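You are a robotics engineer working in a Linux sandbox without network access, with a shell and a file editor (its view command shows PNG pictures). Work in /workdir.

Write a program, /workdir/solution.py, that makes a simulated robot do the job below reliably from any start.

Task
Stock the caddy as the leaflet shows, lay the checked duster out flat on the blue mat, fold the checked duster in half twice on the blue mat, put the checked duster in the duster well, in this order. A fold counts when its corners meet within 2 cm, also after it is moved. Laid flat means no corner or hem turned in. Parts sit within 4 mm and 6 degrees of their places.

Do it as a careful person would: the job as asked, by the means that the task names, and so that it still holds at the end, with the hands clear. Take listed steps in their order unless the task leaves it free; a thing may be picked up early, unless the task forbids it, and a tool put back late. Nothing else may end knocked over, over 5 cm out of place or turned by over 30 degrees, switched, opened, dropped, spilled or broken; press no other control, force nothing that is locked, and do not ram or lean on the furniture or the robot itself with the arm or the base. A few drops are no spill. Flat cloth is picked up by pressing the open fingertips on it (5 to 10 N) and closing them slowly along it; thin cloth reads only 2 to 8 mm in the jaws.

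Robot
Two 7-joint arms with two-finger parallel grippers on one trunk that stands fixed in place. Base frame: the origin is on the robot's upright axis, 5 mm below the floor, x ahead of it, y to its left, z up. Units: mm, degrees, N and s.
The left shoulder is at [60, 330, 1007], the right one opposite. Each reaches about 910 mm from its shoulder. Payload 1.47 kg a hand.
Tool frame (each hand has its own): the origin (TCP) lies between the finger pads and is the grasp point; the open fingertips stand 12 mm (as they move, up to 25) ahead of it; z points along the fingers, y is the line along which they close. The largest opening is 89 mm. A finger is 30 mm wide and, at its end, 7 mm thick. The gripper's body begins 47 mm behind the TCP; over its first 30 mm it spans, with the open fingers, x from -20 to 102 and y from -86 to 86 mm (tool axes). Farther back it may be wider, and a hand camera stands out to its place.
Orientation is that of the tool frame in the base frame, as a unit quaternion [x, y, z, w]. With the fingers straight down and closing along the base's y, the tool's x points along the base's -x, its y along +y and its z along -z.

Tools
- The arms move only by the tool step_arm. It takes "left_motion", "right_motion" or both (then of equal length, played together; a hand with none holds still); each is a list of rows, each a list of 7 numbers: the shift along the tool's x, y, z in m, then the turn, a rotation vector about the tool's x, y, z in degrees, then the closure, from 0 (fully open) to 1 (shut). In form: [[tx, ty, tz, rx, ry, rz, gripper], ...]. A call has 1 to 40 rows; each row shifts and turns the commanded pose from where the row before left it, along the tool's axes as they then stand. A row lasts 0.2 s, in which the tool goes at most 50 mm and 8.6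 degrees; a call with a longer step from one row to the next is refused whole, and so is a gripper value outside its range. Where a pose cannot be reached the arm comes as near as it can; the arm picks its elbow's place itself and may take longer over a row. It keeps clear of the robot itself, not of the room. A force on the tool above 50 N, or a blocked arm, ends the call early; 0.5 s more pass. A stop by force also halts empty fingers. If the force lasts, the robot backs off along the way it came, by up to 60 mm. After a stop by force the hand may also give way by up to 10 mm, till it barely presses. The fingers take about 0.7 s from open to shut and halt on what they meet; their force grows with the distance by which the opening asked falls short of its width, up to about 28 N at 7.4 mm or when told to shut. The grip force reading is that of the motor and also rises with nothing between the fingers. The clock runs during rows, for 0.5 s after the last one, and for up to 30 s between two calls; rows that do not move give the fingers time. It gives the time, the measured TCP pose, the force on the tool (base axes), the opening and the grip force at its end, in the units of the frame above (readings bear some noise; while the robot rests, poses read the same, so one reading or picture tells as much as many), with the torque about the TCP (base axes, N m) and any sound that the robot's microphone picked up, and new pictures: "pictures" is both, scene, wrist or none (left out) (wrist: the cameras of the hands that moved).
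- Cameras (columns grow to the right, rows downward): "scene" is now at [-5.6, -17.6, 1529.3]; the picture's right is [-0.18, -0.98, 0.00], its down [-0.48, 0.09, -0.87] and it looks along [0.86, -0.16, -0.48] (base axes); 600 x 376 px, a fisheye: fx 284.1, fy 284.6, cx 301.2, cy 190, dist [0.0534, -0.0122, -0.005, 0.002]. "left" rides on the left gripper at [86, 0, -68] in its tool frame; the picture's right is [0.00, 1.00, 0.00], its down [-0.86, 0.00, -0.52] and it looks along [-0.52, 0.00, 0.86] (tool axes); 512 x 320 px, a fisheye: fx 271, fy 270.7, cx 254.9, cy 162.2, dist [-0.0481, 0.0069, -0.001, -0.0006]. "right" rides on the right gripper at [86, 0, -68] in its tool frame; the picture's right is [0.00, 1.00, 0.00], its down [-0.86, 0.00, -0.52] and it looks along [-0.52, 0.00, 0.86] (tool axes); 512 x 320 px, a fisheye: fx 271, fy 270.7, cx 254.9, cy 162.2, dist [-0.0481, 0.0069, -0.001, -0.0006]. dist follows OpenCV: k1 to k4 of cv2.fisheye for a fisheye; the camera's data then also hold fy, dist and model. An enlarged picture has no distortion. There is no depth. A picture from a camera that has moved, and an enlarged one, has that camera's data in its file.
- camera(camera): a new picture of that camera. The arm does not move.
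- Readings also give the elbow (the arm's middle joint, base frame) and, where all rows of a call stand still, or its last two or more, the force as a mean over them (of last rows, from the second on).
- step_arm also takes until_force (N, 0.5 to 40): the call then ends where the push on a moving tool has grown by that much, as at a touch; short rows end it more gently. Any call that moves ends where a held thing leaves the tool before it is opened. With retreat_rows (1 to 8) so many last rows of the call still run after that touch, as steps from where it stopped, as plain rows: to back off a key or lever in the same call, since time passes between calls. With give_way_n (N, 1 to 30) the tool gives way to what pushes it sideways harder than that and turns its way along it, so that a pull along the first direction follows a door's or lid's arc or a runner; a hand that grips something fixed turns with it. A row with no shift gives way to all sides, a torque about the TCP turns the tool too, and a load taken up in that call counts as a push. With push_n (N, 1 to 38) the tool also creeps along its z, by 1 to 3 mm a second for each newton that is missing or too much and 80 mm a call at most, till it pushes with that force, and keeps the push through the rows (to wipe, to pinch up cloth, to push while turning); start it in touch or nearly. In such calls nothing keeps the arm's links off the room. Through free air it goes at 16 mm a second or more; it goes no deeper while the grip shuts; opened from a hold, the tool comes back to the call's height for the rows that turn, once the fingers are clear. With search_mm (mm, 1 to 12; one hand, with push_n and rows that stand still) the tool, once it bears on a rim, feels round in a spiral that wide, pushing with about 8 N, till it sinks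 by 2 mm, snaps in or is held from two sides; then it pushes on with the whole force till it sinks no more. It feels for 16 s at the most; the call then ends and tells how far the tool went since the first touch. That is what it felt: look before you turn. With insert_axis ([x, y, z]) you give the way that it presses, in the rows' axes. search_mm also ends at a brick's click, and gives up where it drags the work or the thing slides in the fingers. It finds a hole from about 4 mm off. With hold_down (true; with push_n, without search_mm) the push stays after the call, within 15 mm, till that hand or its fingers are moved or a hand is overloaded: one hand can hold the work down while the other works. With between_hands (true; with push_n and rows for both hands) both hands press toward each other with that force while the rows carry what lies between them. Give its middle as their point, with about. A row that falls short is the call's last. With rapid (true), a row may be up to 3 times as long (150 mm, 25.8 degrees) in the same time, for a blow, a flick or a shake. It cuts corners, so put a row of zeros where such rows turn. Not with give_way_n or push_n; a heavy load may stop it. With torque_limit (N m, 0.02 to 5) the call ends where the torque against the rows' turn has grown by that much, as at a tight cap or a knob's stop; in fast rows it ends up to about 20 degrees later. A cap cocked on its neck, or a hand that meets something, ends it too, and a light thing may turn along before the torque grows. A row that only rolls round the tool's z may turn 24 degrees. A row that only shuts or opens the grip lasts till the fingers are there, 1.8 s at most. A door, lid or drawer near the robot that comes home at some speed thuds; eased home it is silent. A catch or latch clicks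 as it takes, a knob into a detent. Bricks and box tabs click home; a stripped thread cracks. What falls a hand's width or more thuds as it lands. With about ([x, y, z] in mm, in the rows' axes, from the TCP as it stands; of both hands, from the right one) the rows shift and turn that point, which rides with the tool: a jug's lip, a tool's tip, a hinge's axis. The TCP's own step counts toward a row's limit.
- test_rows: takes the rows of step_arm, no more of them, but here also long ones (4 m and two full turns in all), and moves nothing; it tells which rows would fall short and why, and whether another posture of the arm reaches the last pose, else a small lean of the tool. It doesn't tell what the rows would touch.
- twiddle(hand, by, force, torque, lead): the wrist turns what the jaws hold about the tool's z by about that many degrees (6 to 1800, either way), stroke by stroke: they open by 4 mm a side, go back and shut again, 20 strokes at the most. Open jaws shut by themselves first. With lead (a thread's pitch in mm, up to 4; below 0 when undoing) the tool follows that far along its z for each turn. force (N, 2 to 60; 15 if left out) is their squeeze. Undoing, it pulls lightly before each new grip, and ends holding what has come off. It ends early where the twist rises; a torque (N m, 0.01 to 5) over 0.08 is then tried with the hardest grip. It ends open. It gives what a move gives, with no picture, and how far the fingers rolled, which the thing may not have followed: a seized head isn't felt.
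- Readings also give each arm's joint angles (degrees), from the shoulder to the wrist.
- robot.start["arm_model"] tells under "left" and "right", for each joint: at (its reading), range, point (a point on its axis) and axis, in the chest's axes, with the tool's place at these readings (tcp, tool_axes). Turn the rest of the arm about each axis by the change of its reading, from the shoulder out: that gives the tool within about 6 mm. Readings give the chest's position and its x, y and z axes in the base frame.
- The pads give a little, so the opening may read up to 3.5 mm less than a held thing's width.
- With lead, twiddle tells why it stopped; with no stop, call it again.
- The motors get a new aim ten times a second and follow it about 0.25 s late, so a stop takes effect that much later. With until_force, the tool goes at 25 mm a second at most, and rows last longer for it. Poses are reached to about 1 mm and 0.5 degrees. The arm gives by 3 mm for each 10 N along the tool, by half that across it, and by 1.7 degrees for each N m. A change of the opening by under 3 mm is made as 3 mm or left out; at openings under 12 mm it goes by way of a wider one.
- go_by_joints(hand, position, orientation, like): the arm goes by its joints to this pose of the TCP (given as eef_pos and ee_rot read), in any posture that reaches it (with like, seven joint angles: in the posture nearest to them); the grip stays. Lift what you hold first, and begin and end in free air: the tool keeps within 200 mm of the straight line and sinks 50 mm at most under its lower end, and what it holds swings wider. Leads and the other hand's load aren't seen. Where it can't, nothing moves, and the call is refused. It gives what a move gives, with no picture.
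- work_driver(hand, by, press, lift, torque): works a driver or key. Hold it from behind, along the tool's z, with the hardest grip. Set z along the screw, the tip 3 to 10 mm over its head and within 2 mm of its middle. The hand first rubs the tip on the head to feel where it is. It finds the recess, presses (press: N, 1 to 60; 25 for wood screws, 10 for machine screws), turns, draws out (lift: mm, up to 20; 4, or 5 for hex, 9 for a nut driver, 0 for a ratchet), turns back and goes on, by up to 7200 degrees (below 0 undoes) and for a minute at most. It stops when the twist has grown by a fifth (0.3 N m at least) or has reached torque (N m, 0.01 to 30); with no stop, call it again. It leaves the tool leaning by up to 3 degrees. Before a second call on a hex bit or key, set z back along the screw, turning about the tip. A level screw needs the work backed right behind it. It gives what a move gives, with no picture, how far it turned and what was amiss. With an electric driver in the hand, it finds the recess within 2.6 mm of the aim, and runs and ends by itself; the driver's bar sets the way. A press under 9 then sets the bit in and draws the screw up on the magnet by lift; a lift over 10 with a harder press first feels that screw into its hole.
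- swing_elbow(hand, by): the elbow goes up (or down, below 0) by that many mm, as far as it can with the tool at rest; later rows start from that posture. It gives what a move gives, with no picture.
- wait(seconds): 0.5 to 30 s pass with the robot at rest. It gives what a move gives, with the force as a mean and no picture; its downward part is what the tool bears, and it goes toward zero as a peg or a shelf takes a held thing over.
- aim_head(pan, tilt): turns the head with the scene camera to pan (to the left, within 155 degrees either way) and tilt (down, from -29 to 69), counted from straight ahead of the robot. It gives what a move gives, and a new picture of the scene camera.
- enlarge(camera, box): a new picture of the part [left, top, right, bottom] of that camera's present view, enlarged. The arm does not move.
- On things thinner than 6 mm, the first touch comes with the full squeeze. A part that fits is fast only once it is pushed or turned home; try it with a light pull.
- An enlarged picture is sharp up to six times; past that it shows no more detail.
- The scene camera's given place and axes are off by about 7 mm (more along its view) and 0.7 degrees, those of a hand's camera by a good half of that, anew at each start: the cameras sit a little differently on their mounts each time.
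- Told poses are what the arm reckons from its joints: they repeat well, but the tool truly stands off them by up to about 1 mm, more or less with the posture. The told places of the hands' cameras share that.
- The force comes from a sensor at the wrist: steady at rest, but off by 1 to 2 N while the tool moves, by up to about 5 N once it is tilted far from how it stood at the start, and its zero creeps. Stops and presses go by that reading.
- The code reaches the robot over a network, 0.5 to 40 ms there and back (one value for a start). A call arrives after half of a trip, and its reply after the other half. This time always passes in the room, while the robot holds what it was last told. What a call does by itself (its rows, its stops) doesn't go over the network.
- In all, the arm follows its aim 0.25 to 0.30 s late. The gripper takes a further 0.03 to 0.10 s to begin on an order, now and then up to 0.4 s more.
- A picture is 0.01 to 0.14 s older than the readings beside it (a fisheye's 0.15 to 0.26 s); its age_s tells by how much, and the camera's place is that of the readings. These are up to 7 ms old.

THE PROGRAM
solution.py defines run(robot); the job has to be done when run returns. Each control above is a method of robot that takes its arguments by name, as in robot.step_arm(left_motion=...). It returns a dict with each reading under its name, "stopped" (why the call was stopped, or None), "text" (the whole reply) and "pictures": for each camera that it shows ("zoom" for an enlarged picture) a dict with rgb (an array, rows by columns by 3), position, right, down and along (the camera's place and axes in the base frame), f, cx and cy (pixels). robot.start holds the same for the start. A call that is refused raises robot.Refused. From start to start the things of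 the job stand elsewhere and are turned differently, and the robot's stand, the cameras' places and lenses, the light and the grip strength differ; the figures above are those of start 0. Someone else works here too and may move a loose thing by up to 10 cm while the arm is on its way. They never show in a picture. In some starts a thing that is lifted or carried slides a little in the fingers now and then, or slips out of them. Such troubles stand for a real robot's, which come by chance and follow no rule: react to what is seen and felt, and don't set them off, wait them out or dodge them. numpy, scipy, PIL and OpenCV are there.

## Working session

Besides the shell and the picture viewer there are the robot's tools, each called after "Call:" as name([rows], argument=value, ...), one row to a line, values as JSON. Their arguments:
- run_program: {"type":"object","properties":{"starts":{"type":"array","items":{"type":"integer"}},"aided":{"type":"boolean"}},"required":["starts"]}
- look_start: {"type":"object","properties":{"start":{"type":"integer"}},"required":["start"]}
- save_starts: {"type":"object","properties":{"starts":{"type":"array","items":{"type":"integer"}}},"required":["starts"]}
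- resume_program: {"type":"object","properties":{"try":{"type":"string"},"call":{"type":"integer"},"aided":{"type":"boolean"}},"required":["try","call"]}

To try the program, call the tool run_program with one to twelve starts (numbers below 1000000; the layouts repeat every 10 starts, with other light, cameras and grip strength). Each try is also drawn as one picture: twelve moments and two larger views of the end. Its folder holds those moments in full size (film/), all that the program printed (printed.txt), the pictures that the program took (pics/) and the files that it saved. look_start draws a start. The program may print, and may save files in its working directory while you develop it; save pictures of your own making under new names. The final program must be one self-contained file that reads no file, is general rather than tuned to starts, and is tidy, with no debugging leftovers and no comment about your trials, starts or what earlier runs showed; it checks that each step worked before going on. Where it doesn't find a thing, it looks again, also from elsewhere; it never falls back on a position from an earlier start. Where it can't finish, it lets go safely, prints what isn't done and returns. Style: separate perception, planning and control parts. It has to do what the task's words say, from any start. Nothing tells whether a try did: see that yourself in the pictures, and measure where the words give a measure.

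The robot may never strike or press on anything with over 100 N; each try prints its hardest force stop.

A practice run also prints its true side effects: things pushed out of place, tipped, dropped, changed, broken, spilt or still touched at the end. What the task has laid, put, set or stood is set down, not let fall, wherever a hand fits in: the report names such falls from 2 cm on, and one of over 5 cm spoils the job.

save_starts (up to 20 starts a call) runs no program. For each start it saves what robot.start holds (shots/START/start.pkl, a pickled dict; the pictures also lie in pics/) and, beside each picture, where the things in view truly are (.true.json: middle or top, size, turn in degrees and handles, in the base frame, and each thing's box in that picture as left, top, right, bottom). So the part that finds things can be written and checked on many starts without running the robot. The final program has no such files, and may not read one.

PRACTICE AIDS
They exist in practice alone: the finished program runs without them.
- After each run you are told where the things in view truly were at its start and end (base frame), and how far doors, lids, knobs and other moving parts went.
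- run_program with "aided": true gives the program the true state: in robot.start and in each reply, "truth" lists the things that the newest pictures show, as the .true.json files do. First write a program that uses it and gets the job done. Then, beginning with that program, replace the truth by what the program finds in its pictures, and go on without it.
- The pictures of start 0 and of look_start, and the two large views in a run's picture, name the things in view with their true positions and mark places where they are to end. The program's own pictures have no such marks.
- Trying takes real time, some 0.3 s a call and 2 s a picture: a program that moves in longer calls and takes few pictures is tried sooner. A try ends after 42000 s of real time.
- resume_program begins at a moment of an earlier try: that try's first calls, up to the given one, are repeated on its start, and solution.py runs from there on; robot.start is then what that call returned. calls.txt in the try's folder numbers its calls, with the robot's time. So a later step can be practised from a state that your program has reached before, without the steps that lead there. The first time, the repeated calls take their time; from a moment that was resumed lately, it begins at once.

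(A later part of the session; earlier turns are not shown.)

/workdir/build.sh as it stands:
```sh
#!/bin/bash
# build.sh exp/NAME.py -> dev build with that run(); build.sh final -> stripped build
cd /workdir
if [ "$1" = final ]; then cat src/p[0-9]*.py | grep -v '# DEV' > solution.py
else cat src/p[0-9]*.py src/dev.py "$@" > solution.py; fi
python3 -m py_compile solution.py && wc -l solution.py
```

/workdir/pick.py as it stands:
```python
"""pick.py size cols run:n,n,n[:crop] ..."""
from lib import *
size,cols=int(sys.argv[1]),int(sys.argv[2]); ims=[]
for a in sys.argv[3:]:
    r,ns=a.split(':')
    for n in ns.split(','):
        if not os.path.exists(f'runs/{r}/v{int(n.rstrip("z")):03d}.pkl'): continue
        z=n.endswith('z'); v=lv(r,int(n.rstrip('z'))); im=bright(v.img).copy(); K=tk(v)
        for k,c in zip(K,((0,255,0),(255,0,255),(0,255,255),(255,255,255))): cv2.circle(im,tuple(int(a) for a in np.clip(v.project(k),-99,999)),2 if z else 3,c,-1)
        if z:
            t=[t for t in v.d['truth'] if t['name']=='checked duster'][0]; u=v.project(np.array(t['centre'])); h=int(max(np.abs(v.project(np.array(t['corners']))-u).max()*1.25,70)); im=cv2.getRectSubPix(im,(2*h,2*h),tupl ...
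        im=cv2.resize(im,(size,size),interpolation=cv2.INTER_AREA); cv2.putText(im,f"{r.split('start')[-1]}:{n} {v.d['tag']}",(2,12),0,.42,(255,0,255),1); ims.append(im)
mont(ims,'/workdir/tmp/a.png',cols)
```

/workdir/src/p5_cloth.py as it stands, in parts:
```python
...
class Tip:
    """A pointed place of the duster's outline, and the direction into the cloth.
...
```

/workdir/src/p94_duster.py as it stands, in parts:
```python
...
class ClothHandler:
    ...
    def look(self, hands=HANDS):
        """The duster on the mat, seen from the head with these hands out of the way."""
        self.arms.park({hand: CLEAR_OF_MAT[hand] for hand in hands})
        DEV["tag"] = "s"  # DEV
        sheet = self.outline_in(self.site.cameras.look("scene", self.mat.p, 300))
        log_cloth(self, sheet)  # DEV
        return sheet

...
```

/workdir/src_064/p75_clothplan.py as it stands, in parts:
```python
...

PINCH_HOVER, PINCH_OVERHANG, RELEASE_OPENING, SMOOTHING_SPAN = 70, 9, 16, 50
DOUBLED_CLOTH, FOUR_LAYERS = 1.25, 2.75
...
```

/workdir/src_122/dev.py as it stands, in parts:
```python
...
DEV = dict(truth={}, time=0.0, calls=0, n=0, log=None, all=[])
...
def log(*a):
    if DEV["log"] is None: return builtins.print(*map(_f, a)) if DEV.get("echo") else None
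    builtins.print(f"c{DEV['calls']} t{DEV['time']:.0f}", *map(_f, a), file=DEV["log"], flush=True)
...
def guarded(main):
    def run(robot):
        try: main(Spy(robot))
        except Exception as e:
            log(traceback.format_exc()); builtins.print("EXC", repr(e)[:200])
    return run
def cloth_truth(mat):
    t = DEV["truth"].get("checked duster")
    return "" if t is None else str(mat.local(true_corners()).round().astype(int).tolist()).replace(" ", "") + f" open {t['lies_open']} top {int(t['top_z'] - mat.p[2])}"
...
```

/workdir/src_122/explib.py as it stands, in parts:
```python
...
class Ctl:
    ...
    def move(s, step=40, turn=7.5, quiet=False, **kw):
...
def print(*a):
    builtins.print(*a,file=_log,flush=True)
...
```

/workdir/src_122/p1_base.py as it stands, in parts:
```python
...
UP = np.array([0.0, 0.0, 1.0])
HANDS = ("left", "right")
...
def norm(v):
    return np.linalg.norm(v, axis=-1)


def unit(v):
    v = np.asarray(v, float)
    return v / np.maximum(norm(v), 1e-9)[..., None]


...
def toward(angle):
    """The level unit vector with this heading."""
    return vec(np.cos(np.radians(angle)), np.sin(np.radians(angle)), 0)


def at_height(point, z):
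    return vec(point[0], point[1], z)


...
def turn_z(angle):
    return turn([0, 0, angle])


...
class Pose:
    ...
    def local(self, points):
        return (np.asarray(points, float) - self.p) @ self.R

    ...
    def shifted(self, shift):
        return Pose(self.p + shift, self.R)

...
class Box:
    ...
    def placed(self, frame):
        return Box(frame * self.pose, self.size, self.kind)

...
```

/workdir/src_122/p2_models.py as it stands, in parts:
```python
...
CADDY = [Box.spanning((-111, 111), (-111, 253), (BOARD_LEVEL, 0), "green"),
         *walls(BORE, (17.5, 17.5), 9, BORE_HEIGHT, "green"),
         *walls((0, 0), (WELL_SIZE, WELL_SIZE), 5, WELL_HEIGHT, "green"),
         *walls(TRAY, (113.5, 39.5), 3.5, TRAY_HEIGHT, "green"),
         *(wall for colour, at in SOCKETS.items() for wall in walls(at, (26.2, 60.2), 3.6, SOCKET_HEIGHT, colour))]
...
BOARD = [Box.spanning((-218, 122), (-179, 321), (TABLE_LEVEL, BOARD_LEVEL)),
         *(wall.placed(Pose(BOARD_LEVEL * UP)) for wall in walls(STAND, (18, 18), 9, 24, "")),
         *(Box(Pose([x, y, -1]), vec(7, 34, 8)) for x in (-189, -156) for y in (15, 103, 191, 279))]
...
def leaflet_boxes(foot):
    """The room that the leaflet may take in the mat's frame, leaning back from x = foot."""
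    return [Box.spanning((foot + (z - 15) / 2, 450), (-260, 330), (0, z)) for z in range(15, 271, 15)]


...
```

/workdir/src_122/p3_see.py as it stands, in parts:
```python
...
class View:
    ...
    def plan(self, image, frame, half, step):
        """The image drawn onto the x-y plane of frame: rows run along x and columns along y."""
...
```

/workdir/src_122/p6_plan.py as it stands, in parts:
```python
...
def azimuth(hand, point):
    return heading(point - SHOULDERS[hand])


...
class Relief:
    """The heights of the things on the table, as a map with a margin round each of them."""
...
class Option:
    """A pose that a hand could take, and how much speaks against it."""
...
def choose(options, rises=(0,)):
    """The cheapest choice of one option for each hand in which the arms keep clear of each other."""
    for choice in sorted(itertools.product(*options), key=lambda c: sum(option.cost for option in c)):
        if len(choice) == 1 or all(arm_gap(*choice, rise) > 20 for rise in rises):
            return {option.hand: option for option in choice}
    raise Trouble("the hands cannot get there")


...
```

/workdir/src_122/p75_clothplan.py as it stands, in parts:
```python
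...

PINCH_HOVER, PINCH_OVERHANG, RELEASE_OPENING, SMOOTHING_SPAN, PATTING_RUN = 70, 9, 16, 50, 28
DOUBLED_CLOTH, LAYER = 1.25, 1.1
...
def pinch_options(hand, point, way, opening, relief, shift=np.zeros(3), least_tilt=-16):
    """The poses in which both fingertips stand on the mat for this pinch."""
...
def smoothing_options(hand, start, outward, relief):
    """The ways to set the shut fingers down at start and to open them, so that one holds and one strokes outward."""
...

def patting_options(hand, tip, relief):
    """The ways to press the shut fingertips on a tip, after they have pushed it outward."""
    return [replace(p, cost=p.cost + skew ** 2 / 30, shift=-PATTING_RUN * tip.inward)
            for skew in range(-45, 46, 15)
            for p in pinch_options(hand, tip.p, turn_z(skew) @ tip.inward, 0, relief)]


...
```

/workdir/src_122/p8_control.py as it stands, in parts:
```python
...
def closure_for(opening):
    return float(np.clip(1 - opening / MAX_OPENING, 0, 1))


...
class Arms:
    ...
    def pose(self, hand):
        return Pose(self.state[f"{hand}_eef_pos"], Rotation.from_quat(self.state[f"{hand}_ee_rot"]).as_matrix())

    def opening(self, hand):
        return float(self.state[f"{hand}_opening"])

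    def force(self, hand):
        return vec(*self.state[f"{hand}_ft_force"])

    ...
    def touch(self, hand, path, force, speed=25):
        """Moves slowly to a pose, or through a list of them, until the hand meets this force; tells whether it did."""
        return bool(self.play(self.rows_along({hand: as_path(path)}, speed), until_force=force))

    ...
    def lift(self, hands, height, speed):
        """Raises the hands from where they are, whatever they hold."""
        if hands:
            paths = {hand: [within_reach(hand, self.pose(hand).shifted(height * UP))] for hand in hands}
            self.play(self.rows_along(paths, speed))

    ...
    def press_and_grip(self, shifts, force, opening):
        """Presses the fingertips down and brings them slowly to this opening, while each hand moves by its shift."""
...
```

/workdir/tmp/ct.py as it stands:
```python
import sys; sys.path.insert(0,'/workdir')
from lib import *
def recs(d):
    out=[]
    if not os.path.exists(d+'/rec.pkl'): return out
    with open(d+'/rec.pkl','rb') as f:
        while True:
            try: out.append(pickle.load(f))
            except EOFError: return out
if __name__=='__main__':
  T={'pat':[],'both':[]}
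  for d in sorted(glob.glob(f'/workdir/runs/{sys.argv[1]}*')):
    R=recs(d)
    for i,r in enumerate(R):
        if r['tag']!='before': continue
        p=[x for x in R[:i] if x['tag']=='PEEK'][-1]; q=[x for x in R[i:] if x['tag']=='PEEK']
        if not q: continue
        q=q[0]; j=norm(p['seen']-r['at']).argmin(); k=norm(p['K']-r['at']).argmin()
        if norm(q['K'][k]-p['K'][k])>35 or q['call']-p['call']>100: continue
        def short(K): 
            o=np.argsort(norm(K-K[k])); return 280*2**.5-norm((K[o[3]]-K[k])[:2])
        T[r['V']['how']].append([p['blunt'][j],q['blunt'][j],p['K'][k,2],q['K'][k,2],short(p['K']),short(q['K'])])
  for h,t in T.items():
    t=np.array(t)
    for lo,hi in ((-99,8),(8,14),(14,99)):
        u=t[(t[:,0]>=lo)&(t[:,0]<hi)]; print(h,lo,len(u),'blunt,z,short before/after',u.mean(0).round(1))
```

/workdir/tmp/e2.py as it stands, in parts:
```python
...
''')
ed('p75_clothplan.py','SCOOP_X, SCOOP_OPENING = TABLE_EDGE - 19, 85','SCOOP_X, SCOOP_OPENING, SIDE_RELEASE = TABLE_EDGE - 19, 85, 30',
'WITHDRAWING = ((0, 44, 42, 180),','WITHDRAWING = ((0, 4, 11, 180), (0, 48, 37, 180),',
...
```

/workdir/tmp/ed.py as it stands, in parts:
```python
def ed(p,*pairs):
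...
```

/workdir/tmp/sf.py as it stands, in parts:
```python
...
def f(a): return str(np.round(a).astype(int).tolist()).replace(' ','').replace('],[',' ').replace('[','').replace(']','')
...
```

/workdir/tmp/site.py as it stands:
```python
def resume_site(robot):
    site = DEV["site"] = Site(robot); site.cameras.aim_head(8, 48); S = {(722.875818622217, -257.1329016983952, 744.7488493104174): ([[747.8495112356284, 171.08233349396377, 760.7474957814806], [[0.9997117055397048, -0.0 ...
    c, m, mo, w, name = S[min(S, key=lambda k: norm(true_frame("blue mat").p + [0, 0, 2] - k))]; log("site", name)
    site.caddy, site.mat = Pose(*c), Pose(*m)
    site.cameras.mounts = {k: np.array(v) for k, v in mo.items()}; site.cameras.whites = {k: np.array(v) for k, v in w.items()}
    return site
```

```bash
cd /workdir && cat tmp/b2.py lib.py src/dev.py | cut -c1-260; python3 tmp/b2.py 104,109,120,122
```

```text
import sys; sys.path.insert(0,'/workdir/tmp')
from sf import *
rows=[]
for d in sorted(sum((glob.glob(f'/workdir/runs/{a}_*') for a in sys.argv[1].split(',')),[])):
    if not os.path.exists(d+'/rec.pkl'): continue
    for r in recs(d):
        t=r['tag']
        if t=='FLAT': fl=r; o=[norm(fl['K'][:,:2]-fl['seen'][k][:2]).argmin() for k in range(4)]
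        if t=='F1': f1=r
        if t=='TURNED': lt=r['K'][o[2],0]<r['K'][o[1],0]; idx=[1,0,3,2] if lt else [2,3,0,1]; L=[o[k] for k in idx]
        if t=='F2':
            K=r['K'][L]; K1=f1['K'][L]*np.c_[np.ones(4),np.array([-1,-1,1,1])*(1 if lt else -1),np.ones(4)]
            row=dict(run=d.split('/')[-1].replace('start',''),lt=lt,b=np.array(fl['blunt'])[idx],z=fl['K'][L,2],F1=np.array([K1[1]-K1[0],K1[2]-K1[3]]),F2=np.c_[K[:,1]*(1 if lt else -1),K[:,0],K[:,2]],F=r['F']); rows.append(row)
        if t=='WELL': K=r['K'][L]-[0,0,16]; row['W']=K[:,[1,0,2]] if lt else K
def sp(K): return norm(K[:,None]-K).max()
def c(K): return K-at_height(K.mean(0),0)
rows=[r for r in rows if sp(r['F2'])<38]
if __name__=='__main__':
  for r in rows:
    if max(sp(r['F2']),sp(r.get('W',r['F2'])))>19.5: print(r['run'],'LT' if r['lt'] else 'mi','z',f(r['z']),'|F1',f(r['F1']),'|F2',f(c(r['F2'])),round(sp(r['F2'])),*(('|W',f(c(r['W'])),round(sp(r['W']))) if 'W' in r else ()))
  for name,sel in (('old',lambda r:r['run']<'11'),('new LT',lambda r:r['run']>'11' and r['lt']),('new mi',lambda r:not r['lt'])):
    R=[r for r in rows if sel(r) and 'W' in r]
    if not R: continue
    print(name,len(R),'F1',f(np.mean([r['F1'] for r in R],0)),'sd',f(np.std([r['F1'] for r in R],0)))
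    for s in('F2','W'): X=np.array([c(r[s]) for r in R]); print('  ',s,'%.1f'%np.mean([sp(x) for x in X]),f(X.mean(0)),'sd',f(X.std(0)))
import glob,pickle,time,sys
for _f in sorted(glob.glob('/workdir/src/p[0-9]*.py'))+['/workdir/src/dev.py']: exec(compile(open(_f).read(),_f,'exec'))
from mont import mont
DEV['echo']=True
np.set_printoptions(precision=2,suppress=True,linewidth=170)
def load(s): return pickle.load(open(f'/workdir/runs/008_start{s}/views.pkl','rb'))
def tr(S,n): return [t for t in S['truth'] if t['name']==n]
def lv(f,n=None):
    """load a kept view: returns View with .d (dict), .caddy, .mat"""
    if n is not None: f=f'/workdir/runs/{f}/v{n:03d}.pkl'
    d=pickle.load(open(f,'rb')); p=d['picture']; p['rgb']=cv2.imdecode(p['rgb'],1)
    v=View(p,d['mount'],d['white'],[b.placed(Pose(a,R)) for a,R,o in d['hands'].values() for b in hand_boxes(o)])
    v.d=d; v.caddy=Pose(*d['caddy']) if 'caddy' in d else None; v.mat=Pose(*d['mat']) if 'mat' in d else None; v.img=p['rgb']; v.file=f
    return v
def draw_rims(v,frame,rims,img=None,col=(255,0,255)):
    img=v.img.copy() if img is None else img
    for r in rims:
        for u in v.project(frame(r.points()[0])): cv2.circle(img,(int(u[0]*8),int(u[1]*8)),8,col,-1,cv2.LINE_AA,3)
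    return img
def grey(a): return np.dstack([np.clip(a*255,0,255).astype(np.uint8)]*3)
def tf(v,name):
    t=[t for t in v.d['truth'] if t['name']==name]
    return Pose(t[0]['top'],turn_z(t[0]['yaw']+90)) if t else None
def tk(v):
    t=[t for t in v.d['truth'] if t['name']=='checked duster']
    return np.array(t[0]['own_corners']) if t else np.zeros((0,3))
def draw_sil(S,K=(),lines=False,tips=None):
    im=grey(.4+S.lines*8) if lines else np.clip(S.rgb*200/max(1,np.percentile(S.rgb,98)),0,255).astype(np.uint8)
    px=lambda p:tuple(int(round(a)) for a in S.pixels_at(p))
    for t in S.tips() if tips is None else tips:
        for d in (t.onward,t.backward): cv2.line(im,px(t.p),px(t.p+30*d),(255,0,255),1,cv2.LINE_AA)
        cv2.putText(im,f'{t.trueness:.2f}',px(t.p-22*t.inward+[4,-16,0]),0,.5,(255,255,255),1)
    for k in K: cv2.circle(im,px(S.view.on_level(S.view.project(k),S.frame.p[2])),5,(0,255,0),1)
    return im[70:520,70:590]
def sil(v): return Silhouette(v, v.mat * Pose([-6, -4, 0]), MAT_SIZE / 2 + [7, 10])
def draw_sil(S,K=()):
    im=np.clip(S.rgb*210/max(1,np.percentile(S.rgb,98)),0,255).astype(np.uint8).copy()
    cv2.polylines(im,[S.pixels_at(S.outline).round().astype(np.int32)],True,(255,0,255),1)
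    for k in K: cv2.circle(im,tuple(S.pixels_at(k).round().astype(int).tolist()),3,(0,255,0),-1)
    return im[::-1,::-1].copy()
def states(run):
    out=[]
    with open(f'/workdir/runs/{run}/states.pkl','rb') as f:
        while True:
            try: out.append(pickle.load(f))
            except EOFError: return out
def bright(im,size=None):
    im=np.clip(im*min(2.5,210/np.percentile(im,98)),0,255).astype(np.uint8)
    return im if size is None else cv2.resize(im,size,interpolation=cv2.INTER_AREA)
def draw_part(v,part,pose,size=150,half=75,poses=()):
    im=bright(v.img).copy(); u=v.project(pose.p); h=half*v.scale_at(pose.p)
    M=np.array([[size/2/h,0,size/2-u[0]*size/2/h],[0,size/2/h,size/2-u[1]*size/2/h]]); im=cv2.warpAffine(im,M,(size,size))
    for P,c in zip((pose,*poses),((0,255,0),(255,0,255))):
        for q in v.project(P(part.contour(P.local(v.pose.p))[0]))@M[:,:2].T+M[:,2]: cv2.circle(im,tuple((q*8).astype(int).tolist()),4,c,-1,cv2.LINE_AA,3)
    return im


# ---------------- DEV ONLY ----------------
import pickle, builtins, time, traceback, os
np.set_printoptions(precision=1, suppress=True, linewidth=200)
DEV = dict(truth={}, time=0.0, calls=0, n=0, log=None, all=[])
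def _f(a):
    if isinstance(a, (float, np.floating)): return f"{a:.2f}"
    if isinstance(a, Pose): return f"<{a.p} yaw {a.yaw:.1f} z {a.R[:,2].round(2).tolist()}>"
    if isinstance(a, (list, tuple)): return "[" + " ".join(_f(x) for x in a) + "]"
    if isinstance(a, dict): return "{" + " ".join(f"{k}:{_f(x)}" for k, x in a.items()) + "}"
    return str(a)
def log(*a):
    if DEV["log"] is None: return builtins.print(*map(_f, a)) if DEV.get("echo") else None
    builtins.print(f"c{DEV['calls']} t{DEV['time']:.0f}", *map(_f, a), file=DEV["log"], flush=True)
class Spy:
    def __init__(self, robot):
        self.robot, self.start, self.Refused = robot, robot.start, robot.Refused
        DEV["log"] = open("log.txt", "w"); self.note(robot.start)
    def note(self, r):
        DEV["time"] = r.get("time", DEV["time"])
        if "left_elbow" in r:
            with open("states.pkl", "ab") as f: pickle.dump(dict(call=DEV["calls"], **{k: v for k, v in r.items() if k.startswith(("left_", "right_"))}), f)
        if r.get("pictures") and r.get("truth"):
            DEV["all"] = r["truth"]
            for t in r["truth"]: DEV["truth"][t["name"]] = t
    def __getattr__(self, name):
        def call(**kw):
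            r = getattr(self.robot, name)(**kw); DEV["calls"] += 1; self.note(r); return r
        return call
def keep_view(name, picture, view, cams):
    DEV["n"] += 1; view.number = DEV["n"]
    site = DEV.get("site")
    fr = {k: (f.p, f.R) for k, f in (("caddy", site.caddy), ("mat", site.mat)) if f is not None} if site else {}
    pic = dict(picture); pic["rgb"] = cv2.imencode(".png", picture["rgb"])[1]
    pickle.dump(dict(name=name, picture=pic, mount=cams.mounts[name], mounts=cams.mounts, white=cams.whites[name], truth=DEV["all"], call=DEV["calls"], tag=DEV.get("tag"),
                     hands={h: (cams.arms.pose(h).p, cams.arms.pose(h).R, cams.arms.opening(h)) for h in HANDS}, **fr), open(f"v{DEV['n']:03d}.pkl", "wb"))
def true_frame(name):
    t = DEV["truth"].get(name)
    return t and Pose(t["top"], turn_z(t["yaw"] + 90))
def off_truth(frame, name):
    t = true_frame(name)
    return None if t is None else np.r_[frame.p - t.p, wrap(frame.yaw - t.yaw)]
def true_corners():
    t = DEV["truth"].get("checked duster")
    return None if t is None else np.array(t["own_corners"])
def guarded(main):
    def run(robot):
        try: main(Spy(robot))
        except Exception as e:
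            log(traceback.format_exc()); builtins.print("EXC", repr(e)[:200])
    return run
def cloth_truth(mat):
    t = DEV["truth"].get("checked duster")
    return "" if t is None else str(mat.local(true_corners()).round().astype(int).tolist()).replace(" ", "") + f" open {t['lies_open']} top {int(t['top_z'] - mat.p[2])}"
def log_cloth(D, sheet):
    log("LOOK", sheet.view.number, f"share {sheet.share:.2f}", sheet.sides().round().astype(int), f"rag {sheet.raggedness():.0f}", "|", cloth_truth(D.mat))
def log_truth(D, tag):
    if not DEV["truth"]: return
    DEV["tag"] = tag; v = D.site.cameras.look("scene", D.mat.p if norm(D.arms.pose("left").p - D.site.caddy.p) > 150 else D.site.caddy.p, 300)
    log("  ", tag, v.number, cloth_truth(D.mat))
def spread_of(tag):
    K = true_corners(); d = norm(K[:, None] - K); M = DEV["site"].mat; L = M.local(K)
    if tag == "F1":
        o = np.argsort(L[:, 1]); log("RESULT F1", (L[o[0]] - L[o[1]]).round(), (L[o[2]] - L[o[3]]).round(), round(d[o[0], o[1]]), round(d[o[2], o[3]]))
    else: log("RESULT", tag, round(d.max()), str((L - at_height(L.mean(0), L[:, 2].min())).round().astype(int).tolist()).replace(" ", ""))
def part_error(part, pose, full=False):
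    T = [t for t in DEV["all"] if t["name"].split()[-1] == part.name.split()[-1]]
    if pose is None or not T: return "-"
    t = min(T, key=lambda t: norm(pose.p - t["centre"])); tilt = np.degrees(np.arccos(np.clip(pose.R[2, 2], -1, 1)))
    if full: return f"{pose.p - t['centre']} yaw {wrap(pose.yaw - t['yaw'] + 90, 180):.1f} tilt {tilt:.0f}/{t['tilt']}"
    return f"{norm(pose.p - t['centre']):.1f}" + (f"(t{tilt:.0f}/{t['tilt']})" if abs(tilt - t["tilt"]) > 3 else "")
def record(D, tag, what):
    if not DEV["truth"]: return
    rec = dict(tag=tag, call=DEV["calls"], F=DEV.get("F"), V={k: DEV.get(k) for k in ("how", "v1", "v2")})
    if tag in ("pinched", "first"):
        log_truth(D, tag); rec.update(points={h: D.mat.local(p.point) for h, p in what.items()}, tilt={h: p.tilt for h, p in what.items()}, op={h: D.arms.opening(h) for h in what})
    elif tag in ("FLAT", "PEEK"): rec.update(seen=D.mat.local([c.p for c in what]), blunt=[c.bluntness for c in what], quad=D.mat.local([c.p for c in DEV["quad"].corners]), qn=DEV["quad"].view.number)
    elif what is None: rec.update(at=D.mat.local(DEV["at"]))
    else: rec.update(seen=D.mat.local([c.p for c in what.corners]), share=what.share, rag=what.raggedness(), probes=DEV.get("probes"))
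    K = D.mat.local(true_corners()); t = DEV["truth"]["checked duster"]; rec.update(K=K, n=DEV["n"], open=t["lies_open"], top=t["top_z"] - D.mat.p[2])
    d = norm(K[:, None] - K)
    if tag in ("F1", "TURNED", "F2", "READY", "WELL", "PROBED", "WPROBED"): log("RESULT", tag, np.sort(d, 1)[:, 1].max().round() if tag in ("F1", "TURNED") else d.max().round(), cloth_truth(D.mat) if tag == "WELL" else "")
    with open("rec.pkl", "ab") as f: pickle.dump(rec, f)
def joints(D, tag): log("J", tag, [np.round(D.arms.state[f"{h}_joint angles"]).astype(int).tolist() for h in HANDS])
def wrists(D, tag, r=60, hands=HANDS):
    DEV["tag"] = tag; v = [D.site.cameras.look(h, D.arms.pose(h)([0, 0, 25]), r).number for h in hands] if tag in DEV.get("shots", ()) else None
    log("  ", tag, v, cloth_truth(D.mat) if v else "", [D.mat.local(D.arms.pose(h)([0, 0, 25])) for h in HANDS], [D.arms.opening(h) for h in HANDS], [D.arms.force(h) for h in HANDS])
104_110 LT z 1,1,1,4 |F1 1,-4,8 3,5,10 |F2 4,2,1 4,-2,10 1,-1,14 -9,2,16 20 |W 2,4,1 4,0,5 0,-2,6 -6,-1,14 16
104_113 LT z 4,1,1,1 |F1 5,-6,15 11,1,15 |F2 4,6,1 7,-1,14 -2,3,12 -8,-9,22 28 |W 5,7,1 6,1,15 -4,5,10 -7,-13,20 30
109_130 LT z 11,8,1,2 |F1 -1,-7,0 12,-16,5 |F2 -1,5,3 -1,-3,4 11,-9,4 -9,8,6 26 |W -2,5,3 -1,0,4 9,-6,5 -5,2,10 17
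109_133 LT z 15,8,2,2 |F1 10,-13,-7 -6,-4,15 |F2 -5,9,7 7,-3,2 1,-3,6 -4,-3,27 27 |W -5,8,5 7,2,2 -1,-2,6 -1,-9,24 26
109_137 LT z 9,2,2,7 |F1 8,-3,15 -13,-8,7 |F2 -3,-1,3 6,1,16 -4,-3,13 1,3,25 23 |W 1,0,2 5,1,16 -5,0,15 -1,-1,22 20
120_191 LT z 6,8,1,13 |F1 -1,-2,1 10,16,17 |F2 2,-1,4 4,-3,4 4,11,12 -10,-6,11 22 |W 3,-3,5 0,0,6 2,13,13 -5,-10,12 24
120_194 mi z 4,13,1,11 |F1 0,-9,2 17,-12,2 |F2 -1,2,1 -3,0,3 13,-5,5 -9,4,11 24
120_194 mi z 14,4,1,20 |F1 -5,-1,-1 -6,12,3 |F2 2,3,3 -4,3,5 -4,6,5 6,-12,8 20 |W -1,4,1 -3,3,3 -4,7,3 7,-13,7 22
120_197 LT z 6,2,2,12 |F1 1,-18,7 -6,6,-1 |F2 -3,3,4 -2,-14,11 2,7,6 4,4,8 21 |W -2,3,6 -3,-11,9 0,6,11 5,3,11 18
122_203 LT z 3,0,18,0 |F1 -4,-16,10 3,12,2 |F2 4,0,1 -2,-15,10 2,15,5 -4,1,19 31 |W -2,2,0 -4,-13,8 7,17,11 -1,-6,20 32
122_206 LT z 1,13,1,10 |F1 0,-15,3 7,0,8 |F2 -1,3,1 -4,-14,3 7,4,1 -2,7,9 22 |W -4,6,1 -3,-10,3 6,5,6 1,0,10 18
122_207 LT z 11,2,2,17 |F1 0,-4,2 3,-9,10 |F2 -2,10,6 -2,5,7 2,-10,4 2,-5,5 20 |W -5,4,5 -2,2,6 5,-3,4 2,-3,6 12
122_211 mi z 11,8,2,12 |F1 -7,10,-6 1,-6,-3 |F2 5,-8,5 -2,1,2 1,0,4 -4,7,2 18 |W 8,-13,8 -1,4,2 -2,3,4 -5,7,2 24
122_214 LT z 1,8,1,11 |F1 7,15,7 -1,-1,3 |F2 -9,-11,1 1,3,6 7,0,8 1,7,7 21 |W -12,-8,1 1,3,7 7,2,4 3,3,11 22
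old 23 F1 0,-2,4 -1,0,5 sd 6,5,5 6,6,5
   F2 15.0 0,0,3 1,-2,6 1,1,9 -2,1,12 sd 3,4,2 4,3,4 3,4,4 4,4,6
   W 14.8 0,2,3 0,0,6 1,2,8 0,-4,13 sd 2,3,2 4,3,4 3,4,4 4,4,5
new LT 10 F1 1,-3,2 2,3,4 sd 3,11,5 5,7,6
   F2 18.7 -2,0,3 -1,-5,6 3,4,6 -1,1,8 sd 3,6,3 3,7,3 3,6,4 4,5,5
   W 18.0 -4,1,3 -2,-3,6 4,5,7 2,-3,9 sd 4,4,2 2,6,2 3,6,4 3,4,5
new mi 11 F1 -3,1,5 1,1,4 sd 5,4,6 6,5,3
   F2 13.7 1,-2,3 0,-1,5 0,1,5 -1,2,7 sd 3,4,2 3,3,2 4,3,2 4,5,2
   W 15.2 2,-2,2 0,-1,5 -1,3,5 -1,0,7 sd 4,5,2 3,4,2 3,3,3 5,5,2
```

```bash
cd /workdir && cat tmp/sf.py | cut -c1-200; cat > tmp/b3.py <<'E'
import sys; sys.path.insert(0,'/workdir/tmp')
from sf import *
rows=[]
for d in sorted(sum((glob.glob(f'/workdir/runs/{a}_*') for a in sys.argv[1].split(',')),[])):
    if not os.path.exists(d+'/rec.pkl'): continue
    for r in recs(d):
        t=r['tag']
        if t=='FLAT': fl=r; o=[norm(fl['K'][:,:2]-fl['seen'][k][:2]).argmin() for k in range(4)]
        if t=='F1':
            F=r['F']
            if 'K2' not in F: continue
            H=[o[3],o[0]]; Fr=[o[2],o[1]]
            row=dict(run=d.split('/')[-1].replace('start',''),d=d,F=F,fl=fl,H=H,Fr=Fr,K3=r['K'],n=r['n'],bl=np.array(fl['blunt']))
            row['err']=r['K'][H]-r['K'][Fr]
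            row['eh']=F['K0'][H]-F['held']; row['ef']=F['K0'][Fr]-F['free']; row['ep']=F['K1'][Fr]-F['pulled']
            row['res']=F['aimed']-F['pulled']; row['place']=F['K2'][H]-F['aimed']; row['creep']=F['K2'][Fr]-F['K1'][Fr]; row['rel']=r['K'][H]-F['K2'][H]; row['relf']=r['K'][Fr]-F['K2'][Fr]
            row['wh']=norm(F['K0'][H[0]]-F['K0'][H[1]]); row['wf']=norm(F['K0'][Fr[0]]-F['K0'][Fr[1]])
            rows.append(row)
if __name__=='__main__':
  for r in rows:
    if np.abs(r['err'][:,1]).max()>9.5: print(r['run'],'err',f(r['err'][:,1]),*[x for k in ('eh','ef','ep','res','place','creep','rel','relf') for x in (k,f(r[k][:,1]))],'w',round(r['wh']),round(r['wf']),'bl',f(r['bl'][[3,0,2,1]]))
  for k in ('err','eh','ef','ep','res','place','creep','rel','relf'):
    X=np.array([r[k] for r in rows]); print(k,X.mean(0).round(1).tolist(),X.std(0).round(1).tolist())
  print(len(rows),[(np.mean([r[k] for r in rows]),np.std([r[k] for r in rows])) for k in ('wh','wf')])
E
python3 tmp/b3.py 104,109,120,122
```

```text
import sys; sys.path.insert(0,'/workdir/tmp')
from ct import *
def f(a): return str(np.round(a).astype(int).tolist()).replace(' ','').replace('],[',' ').replace('[','').replace(']','')
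def folds(run,tag):
  for d in sorted(glob.glob(f'/workdir/runs/{run}*')):
    for r in recs(d):
        if r['tag']!=tag: continue
        F=r['F']; K1=F['K1']; o=np.argsort(K1[:,0]); held,free=o[:2],o[2:]
        if tag=='F1': held=held[np.argsort(-K1[held,1])]; free=free[np.argsort(-K1[free,1])]; s=[0,1]
        else: s=[0,0]
        yield d,r,F,held,free,s
if __name__=='__main__':
 for tag in ('F1','F2'):
  T=[]
  for d,r,F,held,free,s in folds(sys.argv[1],tag):
        G=np.array([F['grips'][h] for h in HANDS]); jaw=(F['held']-G)*[-1,1,1]
        row=[(F['K0'][held]-F['held'][s]),F['K2'][held]-np.array(F['tips2'])[s]-jaw[s],(r['K']-F['K2'])[held],F['K1'][free]-F['pulled'][s],(r['K']-F['K1'])[free],(F['aimed']-F['pulled'])[s],r['K'][hel
        if len(sys.argv)<3: print(d[-3:].strip('t'),tag,F['n0'],*F['op'],*[n+' '+f(a if n=='|ERR' else a[:,:2]) for n,a in zip(('peek','|jaw','|rel','|trk','|moved','|aimed','|ERR'),row)])
  if len(T)>2:
    for n,m,s in zip(('peek','jaw','rel','trk','moved','aimed','ERR'),np.median(T,0),1.48*np.median(np.abs(T-np.median(T,0)),0)): print('  ',n,f(m),'+-',f(s),end=';')
    print()
104_116 err -12,6 eh -3,6 ef 0,1 ep -1,0 res -5,0 place -6,21 creep 1,2 rel -1,-14 relf 0,-2 w 265 280 bl 5,10,11,8
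109_130 err -16,7 eh -8,-3 ef 2,-5 ep 1,-5 res -3,6 place -13,0 creep -1,0 rel 0,-5 relf 0,-1 w 272 293 bl 5,9,4,7
109_133 err -4,13 eh -2,2 ef -3,-1 ep -5,0 res -4,2 place -14,9 creep 2,0 rel 14,-3 relf 2,-5 w 272 282 bl 4,12,-1,11
109_135 err 10,7 eh 2,5 ef -2,0 ep -2,0 res 6,4 place -6,6 creep 4,0 rel 10,-3 relf -1,-1 w 277 280 bl -1,4,12,3
120_190 err -3,11 eh -5,9 ef 3,-2 ep 3,-2 res 7,-5 place -9,14 creep -1,1 rel 4,-2 relf 2,-3 w 271 279 bl 7,7,11,10
120_191 err 16,2 eh -2,2 ef -2,0 ep -4,1 res 13,-4 place -6,11 creep 0,-1 rel 6,-5 relf 2,0 w 281 267 bl 6,15,16,12
120_194 err -9,12 eh -3,4 ef 4,-1 ep 4,-1 res -4,0 place -3,5 creep 0,-1 rel 4,4 relf 1,-1 w 272 288 bl 9,4,1,7
120_194 err -1,-12 eh 0,-3 ef 0,5 ep -2,6 res -1,-5 place -5,-4 creep 1,-10 rel 5,-1 relf 1,6 w 278 267 bl 4,-2,9,16
120_197 err 6,18 eh 3,6 ef 0,-5 ep -1,-5 res -1,0 place -5,19 creep -2,-2 rel 11,-8 relf 2,0 w 277 286 bl 3,4,9,7
120_198 err 1,-13 eh -3,-1 ef 2,1 ep 1,0 res 9,-11 place -8,4 creep 3,-1 rel 3,-7 relf -1,-1 w 286 271 bl 6,2,18,11
122_203 err -5,12 eh 0,3 ef 4,-1 ep 3,-1 res -1,-2 place -5,34 creep -1,0 rel 6,-21 relf 3,0 w 276 283 bl 13,6,9,11
122_203 err 12,16 eh 5,8 ef -6,1 ep -6,0 res -1,4 place 1,17 creep -1,1 rel 8,-4 relf 3,-1 w 273 276 bl 9,2,6,3
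122_206 err 0,15 eh 0,9 ef 0,3 ep 0,3 res 11,4 place -8,19 creep 0,1 rel -1,-5 relf 2,-1 w 280 281 bl 1,17,9,1
122_211 err 10,6 eh 2,0 ef 0,-3 ep 0,-2 res 4,-2 place -6,6 creep 0,0 rel 11,-3 relf 0,-3 w 284 279 bl 8,7,8,10
122_214 err -1,-15 eh -1,-3 ef 3,10 ep 2,9 res 1,1 place -8,2 creep 0,0 rel 10,-8 relf 1,0 w 286 279 bl 2,5,7,6
err [[0.1, 0.4, 3.9], [0.4, 1.8, 4.0]] [[6.0, 6.3, 5.8], [5.6, 7.1, 5.4]]
eh [[2.6, -1.1, -4.1], [1.4, 2.2, -5.1]] [[4.4, 2.8, 5.2], [4.0, 3.6, 5.1]]
ef [[1.8, 0.7, 9.3], [2.4, -0.2, 8.9]] [[3.8, 3.1, 5.3], [3.0, 3.5, 5.6]]
ep [[3.4, 0.2, 9.4], [3.6, 0.1, 8.8]] [[3.9, 3.3, 5.4], [3.2, 3.6, 5.6]]
res [[3.4, 3.0, 0.0], [2.7, -2.7, 0.0]] [[2.8, 4.6, 0.0], [2.8, 4.4, 0.0]]
place [[-10.8, -7.1, 32.2], [-3.5, 7.5, 30.4]] [[5.3, 3.5, 2.4], [5.4, 6.3, 4.3]]
creep [[1.0, 0.2, -1.2], [1.8, -0.8, -0.7]] [[2.4, 1.5, 2.1], [2.5, 2.2, 2.3]]
rel [[12.5, 6.4, -21.0], [6.8, -4.6, -19.2]] [[3.9, 4.0, 6.4], [3.8, 3.9, 8.0]]
relf [[0.5, 1.4, -1.0], [0.3, -1.0, -0.9]] [[1.7, 1.7, 2.4], [1.8, 1.7, 3.0]]
49 [(np.float64(279.7751560008947), np.float64(6.024172648887884)), (np.float64(280.1095489782752), np.float64(6.031191015446688))]
```

```bash
cd /workdir && cat tmp/ed.py && cat > tmp/e1.py <<'E'
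import sys; sys.path.insert(0,'/workdir/tmp')
from ed import ed
ed('p75_clothplan.py',
 'PINCH_HOVER, PINCH_OVERHANG, RELEASE_OPENING, SMOOTHING_SPAN, PATTING_RUN = 70, 9, 16, 50, 28',
 'PINCH_HOVER, PINCH_OVERHANG, RELEASE_OPENING, SMOOTHING_SPAN = 70, 9, 16, 50',
 '''def patting_options(hand, tip, relief):
    """The ways to press the shut fingertips on a tip, after they have pushed it outward."""
    return [replace(p, cost=p.cost + skew ** 2 / 30, shift=-PATTING_RUN * tip.inward)
            for skew in range(-45, 46, 15)
            for p in pinch_options(hand, tip.p, turn_z(skew) @ tip.inward, 0, relief)]
''',
 '''def pinning_options(hand, corner, relief):
    """The ways to hold the open cloth down, as near to a corner as may be."""
    points = [corner.p + np.array([turn_z(angle) @ corner.inward for angle in (-45, 45)]).T @ depths
              for depths in itertools.product((70, 145, 220), repeat=2)]
    return [replace(p, cost=p.cost / 2 + norm(point - corner.p) / 30) for point in points
            for p in pinch_options(hand, point, toward(azimuth(hand, point) + 90), 40, relief)]


def plan_smoothing(corner, relief):
    """A stroke for one hand and a hold for the other one, or None."""
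    plans = []
    for hand, other in itertools.permutations(HANDS):
        with contextlib.suppress(Trouble):
            plans.append(choose([smoothing_options(hand, corner.p + 30 * corner.inward, -corner.inward, relief),
                                 pinning_options(other, corner, relief)], rises=(0, PINCH_HOVER, 130)))
    return min(plans, key=lambda plan: sum(option.cost for option in plan.values()), default=None)
''')
E
python3 tmp/e1.py; cat > tmp/pf.py <<'E'
import sys; sys.path.insert(0,'/workdir/tmp')
from sf import *
for d in sorted(glob.glob('/workdir/runs/122_*'))[:10]:
    L=open(d+'/log.txt').read(); import re
    foot=float(re.search(r'foot ([0-9.]+)',L).group(1))
    R=[r for r in recs(d) if r['tag']=='PEEK'][:1]
    for r in R:
        v=lv(d.split('/')[-1],r['qn']); S=sil(v); rel=Relief(v.mat,[b.placed(v.caddy) for b in CADDY+BOARD]+[b.placed(v.mat) for b in leaflet_boxes(foot)])
        out=[]
        for c in S.corners:
            t=time.time(); P=plan_smoothing(c,rel)
            o=[o for h in HANDS for o in smoothing_options(h,c.p+30*c.inward,-c.inward,rel)]
            b=min((x.cost for x in o),default=-1)
            if P: s,p=P.values(); out.append(f"{s.hand[0]} c{s.cost:.0f}/{b:.0f} pin {norm(p.point-c.p):.0f} t{p.tilt:.0f} {time.time()-t:.1f}s")
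            else: out.append(f'NONE {b:.0f}')
        print(d[-3:],' | '.join(out))
E
python3 tmp/pf.py
```

```text
def ed(p,*pairs):
    p='/workdir/src/'+p; s=open(p).read()
    for a,b in zip(pairs[::2],pairs[1::2]):
        if isinstance(a,tuple):
            i=s.index(a[0]); j=s.index(a[1],i); s=s[:i]+b+s[j:]
        else:
            assert s.count(a)==1,(s.count(a),a); s=s.replace(a,b)
    open(p,'w').write(s)
200 r c5/5 pin 231 t0 0.2s | r c30/30 pin 311 t0 0.1s | NONE -1 | l c9/2 pin 161 t0 0.3s
201 r c5/5 pin 231 t0 0.2s | r c59/59 pin 311 t0 0.1s | l c48/48 pin 161 t0 0.1s | l c8/1 pin 161 t0 0.3s
202 r c3/3 pin 231 t0 0.2s | r c35/35 pin 311 t0 0.1s | l c46/46 pin 161 t0 0.1s | l c9/2 pin 161 t0 0.3s
203 r c5/5 pin 231 t0 0.2s | r c24/24 pin 311 t0 0.1s | l c46/46 pin 161 t0 0.1s | l c8/1 pin 161 t0 0.3s
205 r c6/5 pin 161 t0 0.3s | r c28/28 pin 263 t0 0.1s | l c22/22 pin 205 t0 0.1s | l c16/9 pin 161 t0 0.3s
206 r c4/4 pin 231 t16 0.2s | r c35/35 pin 311 t16 0.1s | NONE 48 | l c9/2 pin 161 t0 0.2s
207 r c6/6 pin 161 t0 0.3s | r c38/38 pin 263 t0 0.1s | l c30/30 pin 205 t0 0.1s | l c8/1 pin 161 t0 0.3s
208 r c5/5 pin 231 t4 0.2s | r c25/25 pin 311 t4 0.1s | l c52/44 pin 161 t0 0.1s | l c24/18 pin 205 t0 0.2s
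209 r c5/5 pin 161 t0 0.2s | r c34/34 pin 263 t0 0.1s | l c26/26 pin 205 t0 0.1s | l c8/1 pin 161 t0 0.3s
```

```bash
cd /workdir && grep -n -E "^c3[67][0-9] |^c38[0-9] " runs/122_start200/log.txt | cut -c1-260; cat tmp/site.py | cut -c1-200 | head -20; cat > exp/g5.py <<'E'
def main(robot):
    site = resume_site(robot); A = site.arms; A.closure.update(left=1.0); M = site.mat; h = 'left'; o = 'right'
    relief = site.relief([])
    def shot(t):
        DEV["tag"] = t; p = A.pose(h)([0, 0, 25]); site.cameras.look(h, p, 85); log(t, A.opening(h), A.force(h), A.force(o), cloth_truth(site.mat))
    out = unit(at_height(A.pose(h).R[:, 1], 0)); out *= np.sign(out @ M.R[:, 0])
    corner = Tip(at_height(A.pose(h)([0, 0, 25]), M.p[2]) + 30 * out, unit(-M.R[:, 0] - M.R[:, 1]))
    pin = choose([[Option(h, A.pose(h), 0)], pinning_options(o, corner, relief)], rises=(0, 70, 130))[o]
    log("pin", M.local(pin.point), M.local(corner.p))
    A.closure[o] = closure_for(40)
    A.move({o: [pin.pose.shifted(160 * UP), pin.pose.shifted(70 * UP)]}); A.move({o: pin.pose.shifted(22 * UP)}, speed=90)
    A.touch(o, A.pose(o).shifted(-35 * UP), 4, speed=12); shot("pinned")
    A.touch(h, A.pose(h).shifted(-25 * UP), 3, speed=12)
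    A.press_and_grip({h: 25 * out + 1.5 * UP}, 5, 50); shot("open")
    A.lift([h], 14, 60); shot("14")
    for k in range(5):
        A.lift([h], 30, 60); shot(str(44 + 30 * k))
run = guarded(main)
E
./build.sh tmp/site.py exp/g5.py
```

```text
138:c364 t777 smooth 84 [[right [ 83.  -55.7] [45. 14.  9.] 0 49.50]] [[-1.1  0.8  4.8]]
139:c378 t807 smooth 85 [[left [ 85.9 198.5] [-46.  31. -26.] 0 49.20]] [[0.4 0.4 3.6]]
140:c381 t812 TROUBLE <run_path>.Trouble: the duster has been moved
141:c385 t820 LOOK 87 share 0.00 [0 0 0 0] rag 0 | [[-87,690,12],[-86,760,18],[-137,690,22],[-179,567,12]] open 0.28 top 95
142:c387 t822 TROUBLE <run_path>.Trouble: the duster was not found
def resume_site(robot):
    site = DEV["site"] = Site(robot); site.cameras.aim_head(8, 48); S = {(722.875818622217, -257.1329016983952, 744.7488493104174): ([[747.8495112356284, 171.08233349396377, 760.7474957814806], [[0.99
    c, m, mo, w, name = S[min(S, key=lambda k: norm(true_frame("blue mat").p + [0, 0, 2] - k))]; log("site", name)
    site.caddy, site.mat = Pose(*c), Pose(*m)
    site.cameras.mounts = {k: np.array(v) for k, v in mo.items()}; site.cameras.whites = {k: np.array(v) for k, v in w.items()}
    return site
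2904 solution.py
```

Call:
resume_program(try="122_start200", call=375, aided=true)

```text
start 200: the program ran to its end; ended at 823 s after 22 calls; force stops 0; side effects: chalk cloth is still touched; picture: runs/127_start200/film.png
truly, at the start (base frame, mm): chalk carton middle [568.0, 447.0, 799.0], turned -89.0 degrees; chalk carton middle [570.0, 359.0, 799.0], turned -89.0 degrees; chalk carton middle [572.0, 271.0, 799.0], turned -89.0 degrees; chalk carton middle [574.0, 183.0, 799.0], turned -89.0 degrees; board rubber middle [586.0, -2.0, 774.0], turned 9.0 degrees; chalk holder middle [730.0, 17.0, 808.0], turned -89.0 degrees; checked duster middle [722.0, -270.0, 763.0], its own corners [[716.0, -217.0, 746.0], [643.0, -245.0, 762.0], [757.0, -409.0, 746.0], [777.0, -230.0, 748.0]], 25% lying open; blue mat top [723.0, -257.0, 745.0], turned -89.0 degrees; duster well top [747.0, 172.0, 761.0], turned -89.0 degrees; caddy kit board middle [697.0, 242.0, 763.0], turned -89.0 degrees; blackboard caddy middle [745.0, 243.0, 774.0], turned -89.0 degrees
truly, at the end (base frame, mm): chalk carton middle [715.0, 386.0, 804.0], turned -89.0 degrees; board rubber middle [789.0, 310.0, 779.0], turned 91.0 degrees; chalk holder middle [676.0, 308.0, 815.0], turned -59.0 degrees; checked duster middle [684.0, -173.0, 748.0], its own corners [[829.0, -311.0, 750.0], [823.0, -50.0, 766.0], [559.0, -24.0, 746.0], [540.0, -305.0, 746.0]], 90% lying open; blue mat top [723.0, -257.0, 745.0], turned -89.0 degrees; duster well top [747.0, 172.0, 761.0], turned -89.0 degrees; blackboard set leaflet middle [975.0, -256.0, 878.0], turned -83.0 degrees; school t-shirt middle [987.0, 193.0, 781.0], its own corners (two of the hem, then the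 upper outer ends) [[907.0, 196.0, 747.0], [982.0, 216.0, 747.0], [1006.0, 95.0, 746.0], [925.0, 265.0, 748.0]], the middle of its top edge [1081.0, 142.0, 747.0], 17% lying open; blackboard caddy middle [745.0, 243.0, 774.0], turned -89.0 degrees; caddy kit board middle [697.0, 242.0, 763.0], turned -89.0 degrees
```

```bash
cd /workdir && cut -c1-200 runs/127_start200/log.txt; python3 pick.py 250 4 127_start200:1,2,3,4,5,6,7,8
```

```text
c3 t800 site 22_start200
c3 t800 pin [26.1 50.2  0. ] [ 96.1 195.2   0. ]
c7 t808 pinned 0.00 [0.6 0.1 0.3] [-0.6 -0.5  0.8] [[98,-67,8],[82,189,8],[-176,225,1],[-188,-54,1]] open 0.93 top 10
c10 t815 open 50.00 [-0.4  0.3  4.4] [-0.3 -0.2  0.1] [[105,-56,5],[105,220,10],[-159,237,1],[-184,-44,1]] open 0.91 top 10
c12 t816 14 48.80 [0.5 0.  0. ] [-0.3 -0.2  0.3] [[105,-56,5],[112,224,18],[-159,237,1],[-184,-44,1]] open 0.91 top 18
c14 t817 44 48.80 [0.5 0.2 0.2] [-0.2 -0.3  0.5] [[105,-56,5],[105,205,21],[-159,237,1],[-184,-44,1]] open 0.9 top 21
c16 t819 74 48.80 [0.7 0.3 0.2] [-0.4 -0.5  0.3] [[105,-56,5],[105,205,21],[-159,237,1],[-184,-44,1]] open 0.9 top 21
c18 t820 104 48.80 [0.7 0.4 0.3] [-0.4 -0.3  0.5] [[105,-56,5],[105,205,21],[-159,237,1],[-184,-44,1]] open 0.9 top 21
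c20 t821 134 48.80 [0.6 0.1 0.2] [-0.3 -0.3  0.3] [[105,-56,5],[105,205,21],[-159,237,1],[-184,-44,1]] open 0.9 top 21
c22 t823 164 48.80 [0.8 0.1 0.2] [-0.3 -0.3  0.4] [[105,-56,5],[105,205,21],[-159,237,1],[-184,-44,1]] open 0.9 top 21
```

View /workdir/tmp/a.png

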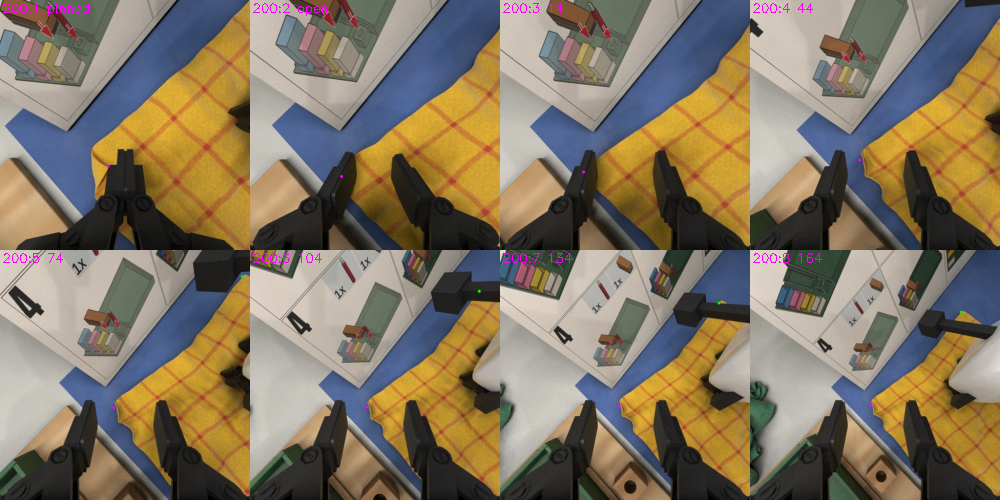

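```bash
cd /workdir && sed -i 's/A.touch(o, A.pose(o).shifted(-35 \* UP), 4, speed=12); shot("pinned")/A.press([o], 9, rows=14); shot("pinned")/; s/for k in range(5)/for k in range(2)/' exp/g5.py && ./build.sh tmp/site.py exp/g5.py
```

```text
2904 solution.py
```

Call:
resume_program(try="122_start200", call=375, aided=true)

```text
start 200: the program ran to its end; ended at 819 s after 16 calls; force stops 0; side effects: chalk cloth is still touched; picture: runs/128_start200/film.png
truly, at the start (base frame, mm): chalk carton middle [568.0, 447.0, 799.0], turned -89.0 degrees; chalk carton middle [570.0, 359.0, 799.0], turned -89.0 degrees; chalk carton middle [572.0, 271.0, 799.0], turned -89.0 degrees; chalk carton middle [574.0, 183.0, 799.0], turned -89.0 degrees; board rubber middle [586.0, -2.0, 774.0], turned 9.0 degrees; chalk holder middle [730.0, 17.0, 808.0], turned -89.0 degrees; checked duster middle [722.0, -270.0, 763.0], its own corners [[716.0, -217.0, 746.0], [643.0, -245.0, 762.0], [757.0, -409.0, 746.0], [777.0, -230.0, 748.0]], 25% lying open; blue mat top [723.0, -257.0, 745.0], turned -89.0 degrees; duster well top [747.0, 172.0, 761.0], turned -89.0 degrees; caddy kit board middle [697.0, 242.0, 763.0], turned -89.0 degrees; blackboard caddy middle [745.0, 243.0, 774.0], turned -89.0 degrees
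truly, at the end (base frame, mm): chalk carton middle [663.0, 385.0, 804.0], turned -89.0 degrees; checked duster middle [690.0, -169.0, 757.0], its own corners [[834.0, -305.0, 750.0], [824.0, -35.0, 828.0], [571.0, -17.0, 746.0], [544.0, -301.0, 746.0]], 87% lying open; blue mat top [723.0, -257.0, 745.0], turned -89.0 degrees; duster well top [747.0, 172.0, 761.0], turned -89.0 degrees; blackboard set leaflet middle [975.0, -256.0, 878.0], turned -83.0 degrees; school t-shirt middle [987.0, 193.0, 781.0], its own corners (two of the hem, then the upper outer ends) [[907.0, 196.0, 747.0], [982.0, 216.0, 747.0], [1006.0, 95.0, 746.0], [925.0, 265.0, 748.0]], the middle of its top edge [1081.0, 142.0, 747.0], 17% lying open; blackboard caddy middle [745.0, 243.0, 774.0], turned -89.0 degrees; caddy kit board middle [697.0, 242.0, 763.0], turned -89.0 degrees
```

```bash
cd /workdir && cut -c1-200 runs/128_start200/log.txt; python3 pick.py 240 5 128_start200:1,2,3,4,5
```

```text
c3 t800 site 22_start200
c3 t800 pin [26.1 50.2  0. ] [ 96.1 195.2   0. ]
c7 t808 pinned 0.00 [0.7 0.1 0.3] [-0.9 -0.5  8.3] [[98,-68,7],[82,190,8],[-175,225,1],[-188,-54,1]] open 0.93 top 10
c10 t815 open 50.50 [-0.5 -1.   3.9] [0.  0.2 0.4] [[100,-66,7],[105,220,14],[-173,228,1],[-188,-53,1]] open 0.95 top 14
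c12 t816 14 50.00 [-0.2 -0.5  0.3] [0.3 0.8 0.6] [[105,-60,5],[109,226,24],[-161,235,1],[-185,-46,1]] open 0.93 top 24
c14 t818 44 50.00 [-0.1 -1.8 -0.3] [0.9 1.5 0.5] [[107,-56,5],[109,225,54],[-155,239,1],[-183,-43,1]] open 0.91 top 54
c16 t819 74 50.00 [-0.7 -2.2 -1. ] [1.2 2.1 1.3] [[110,-50,5],[106,220,83],[-146,243,1],[-180,-40,1]] open 0.87 top 83
```

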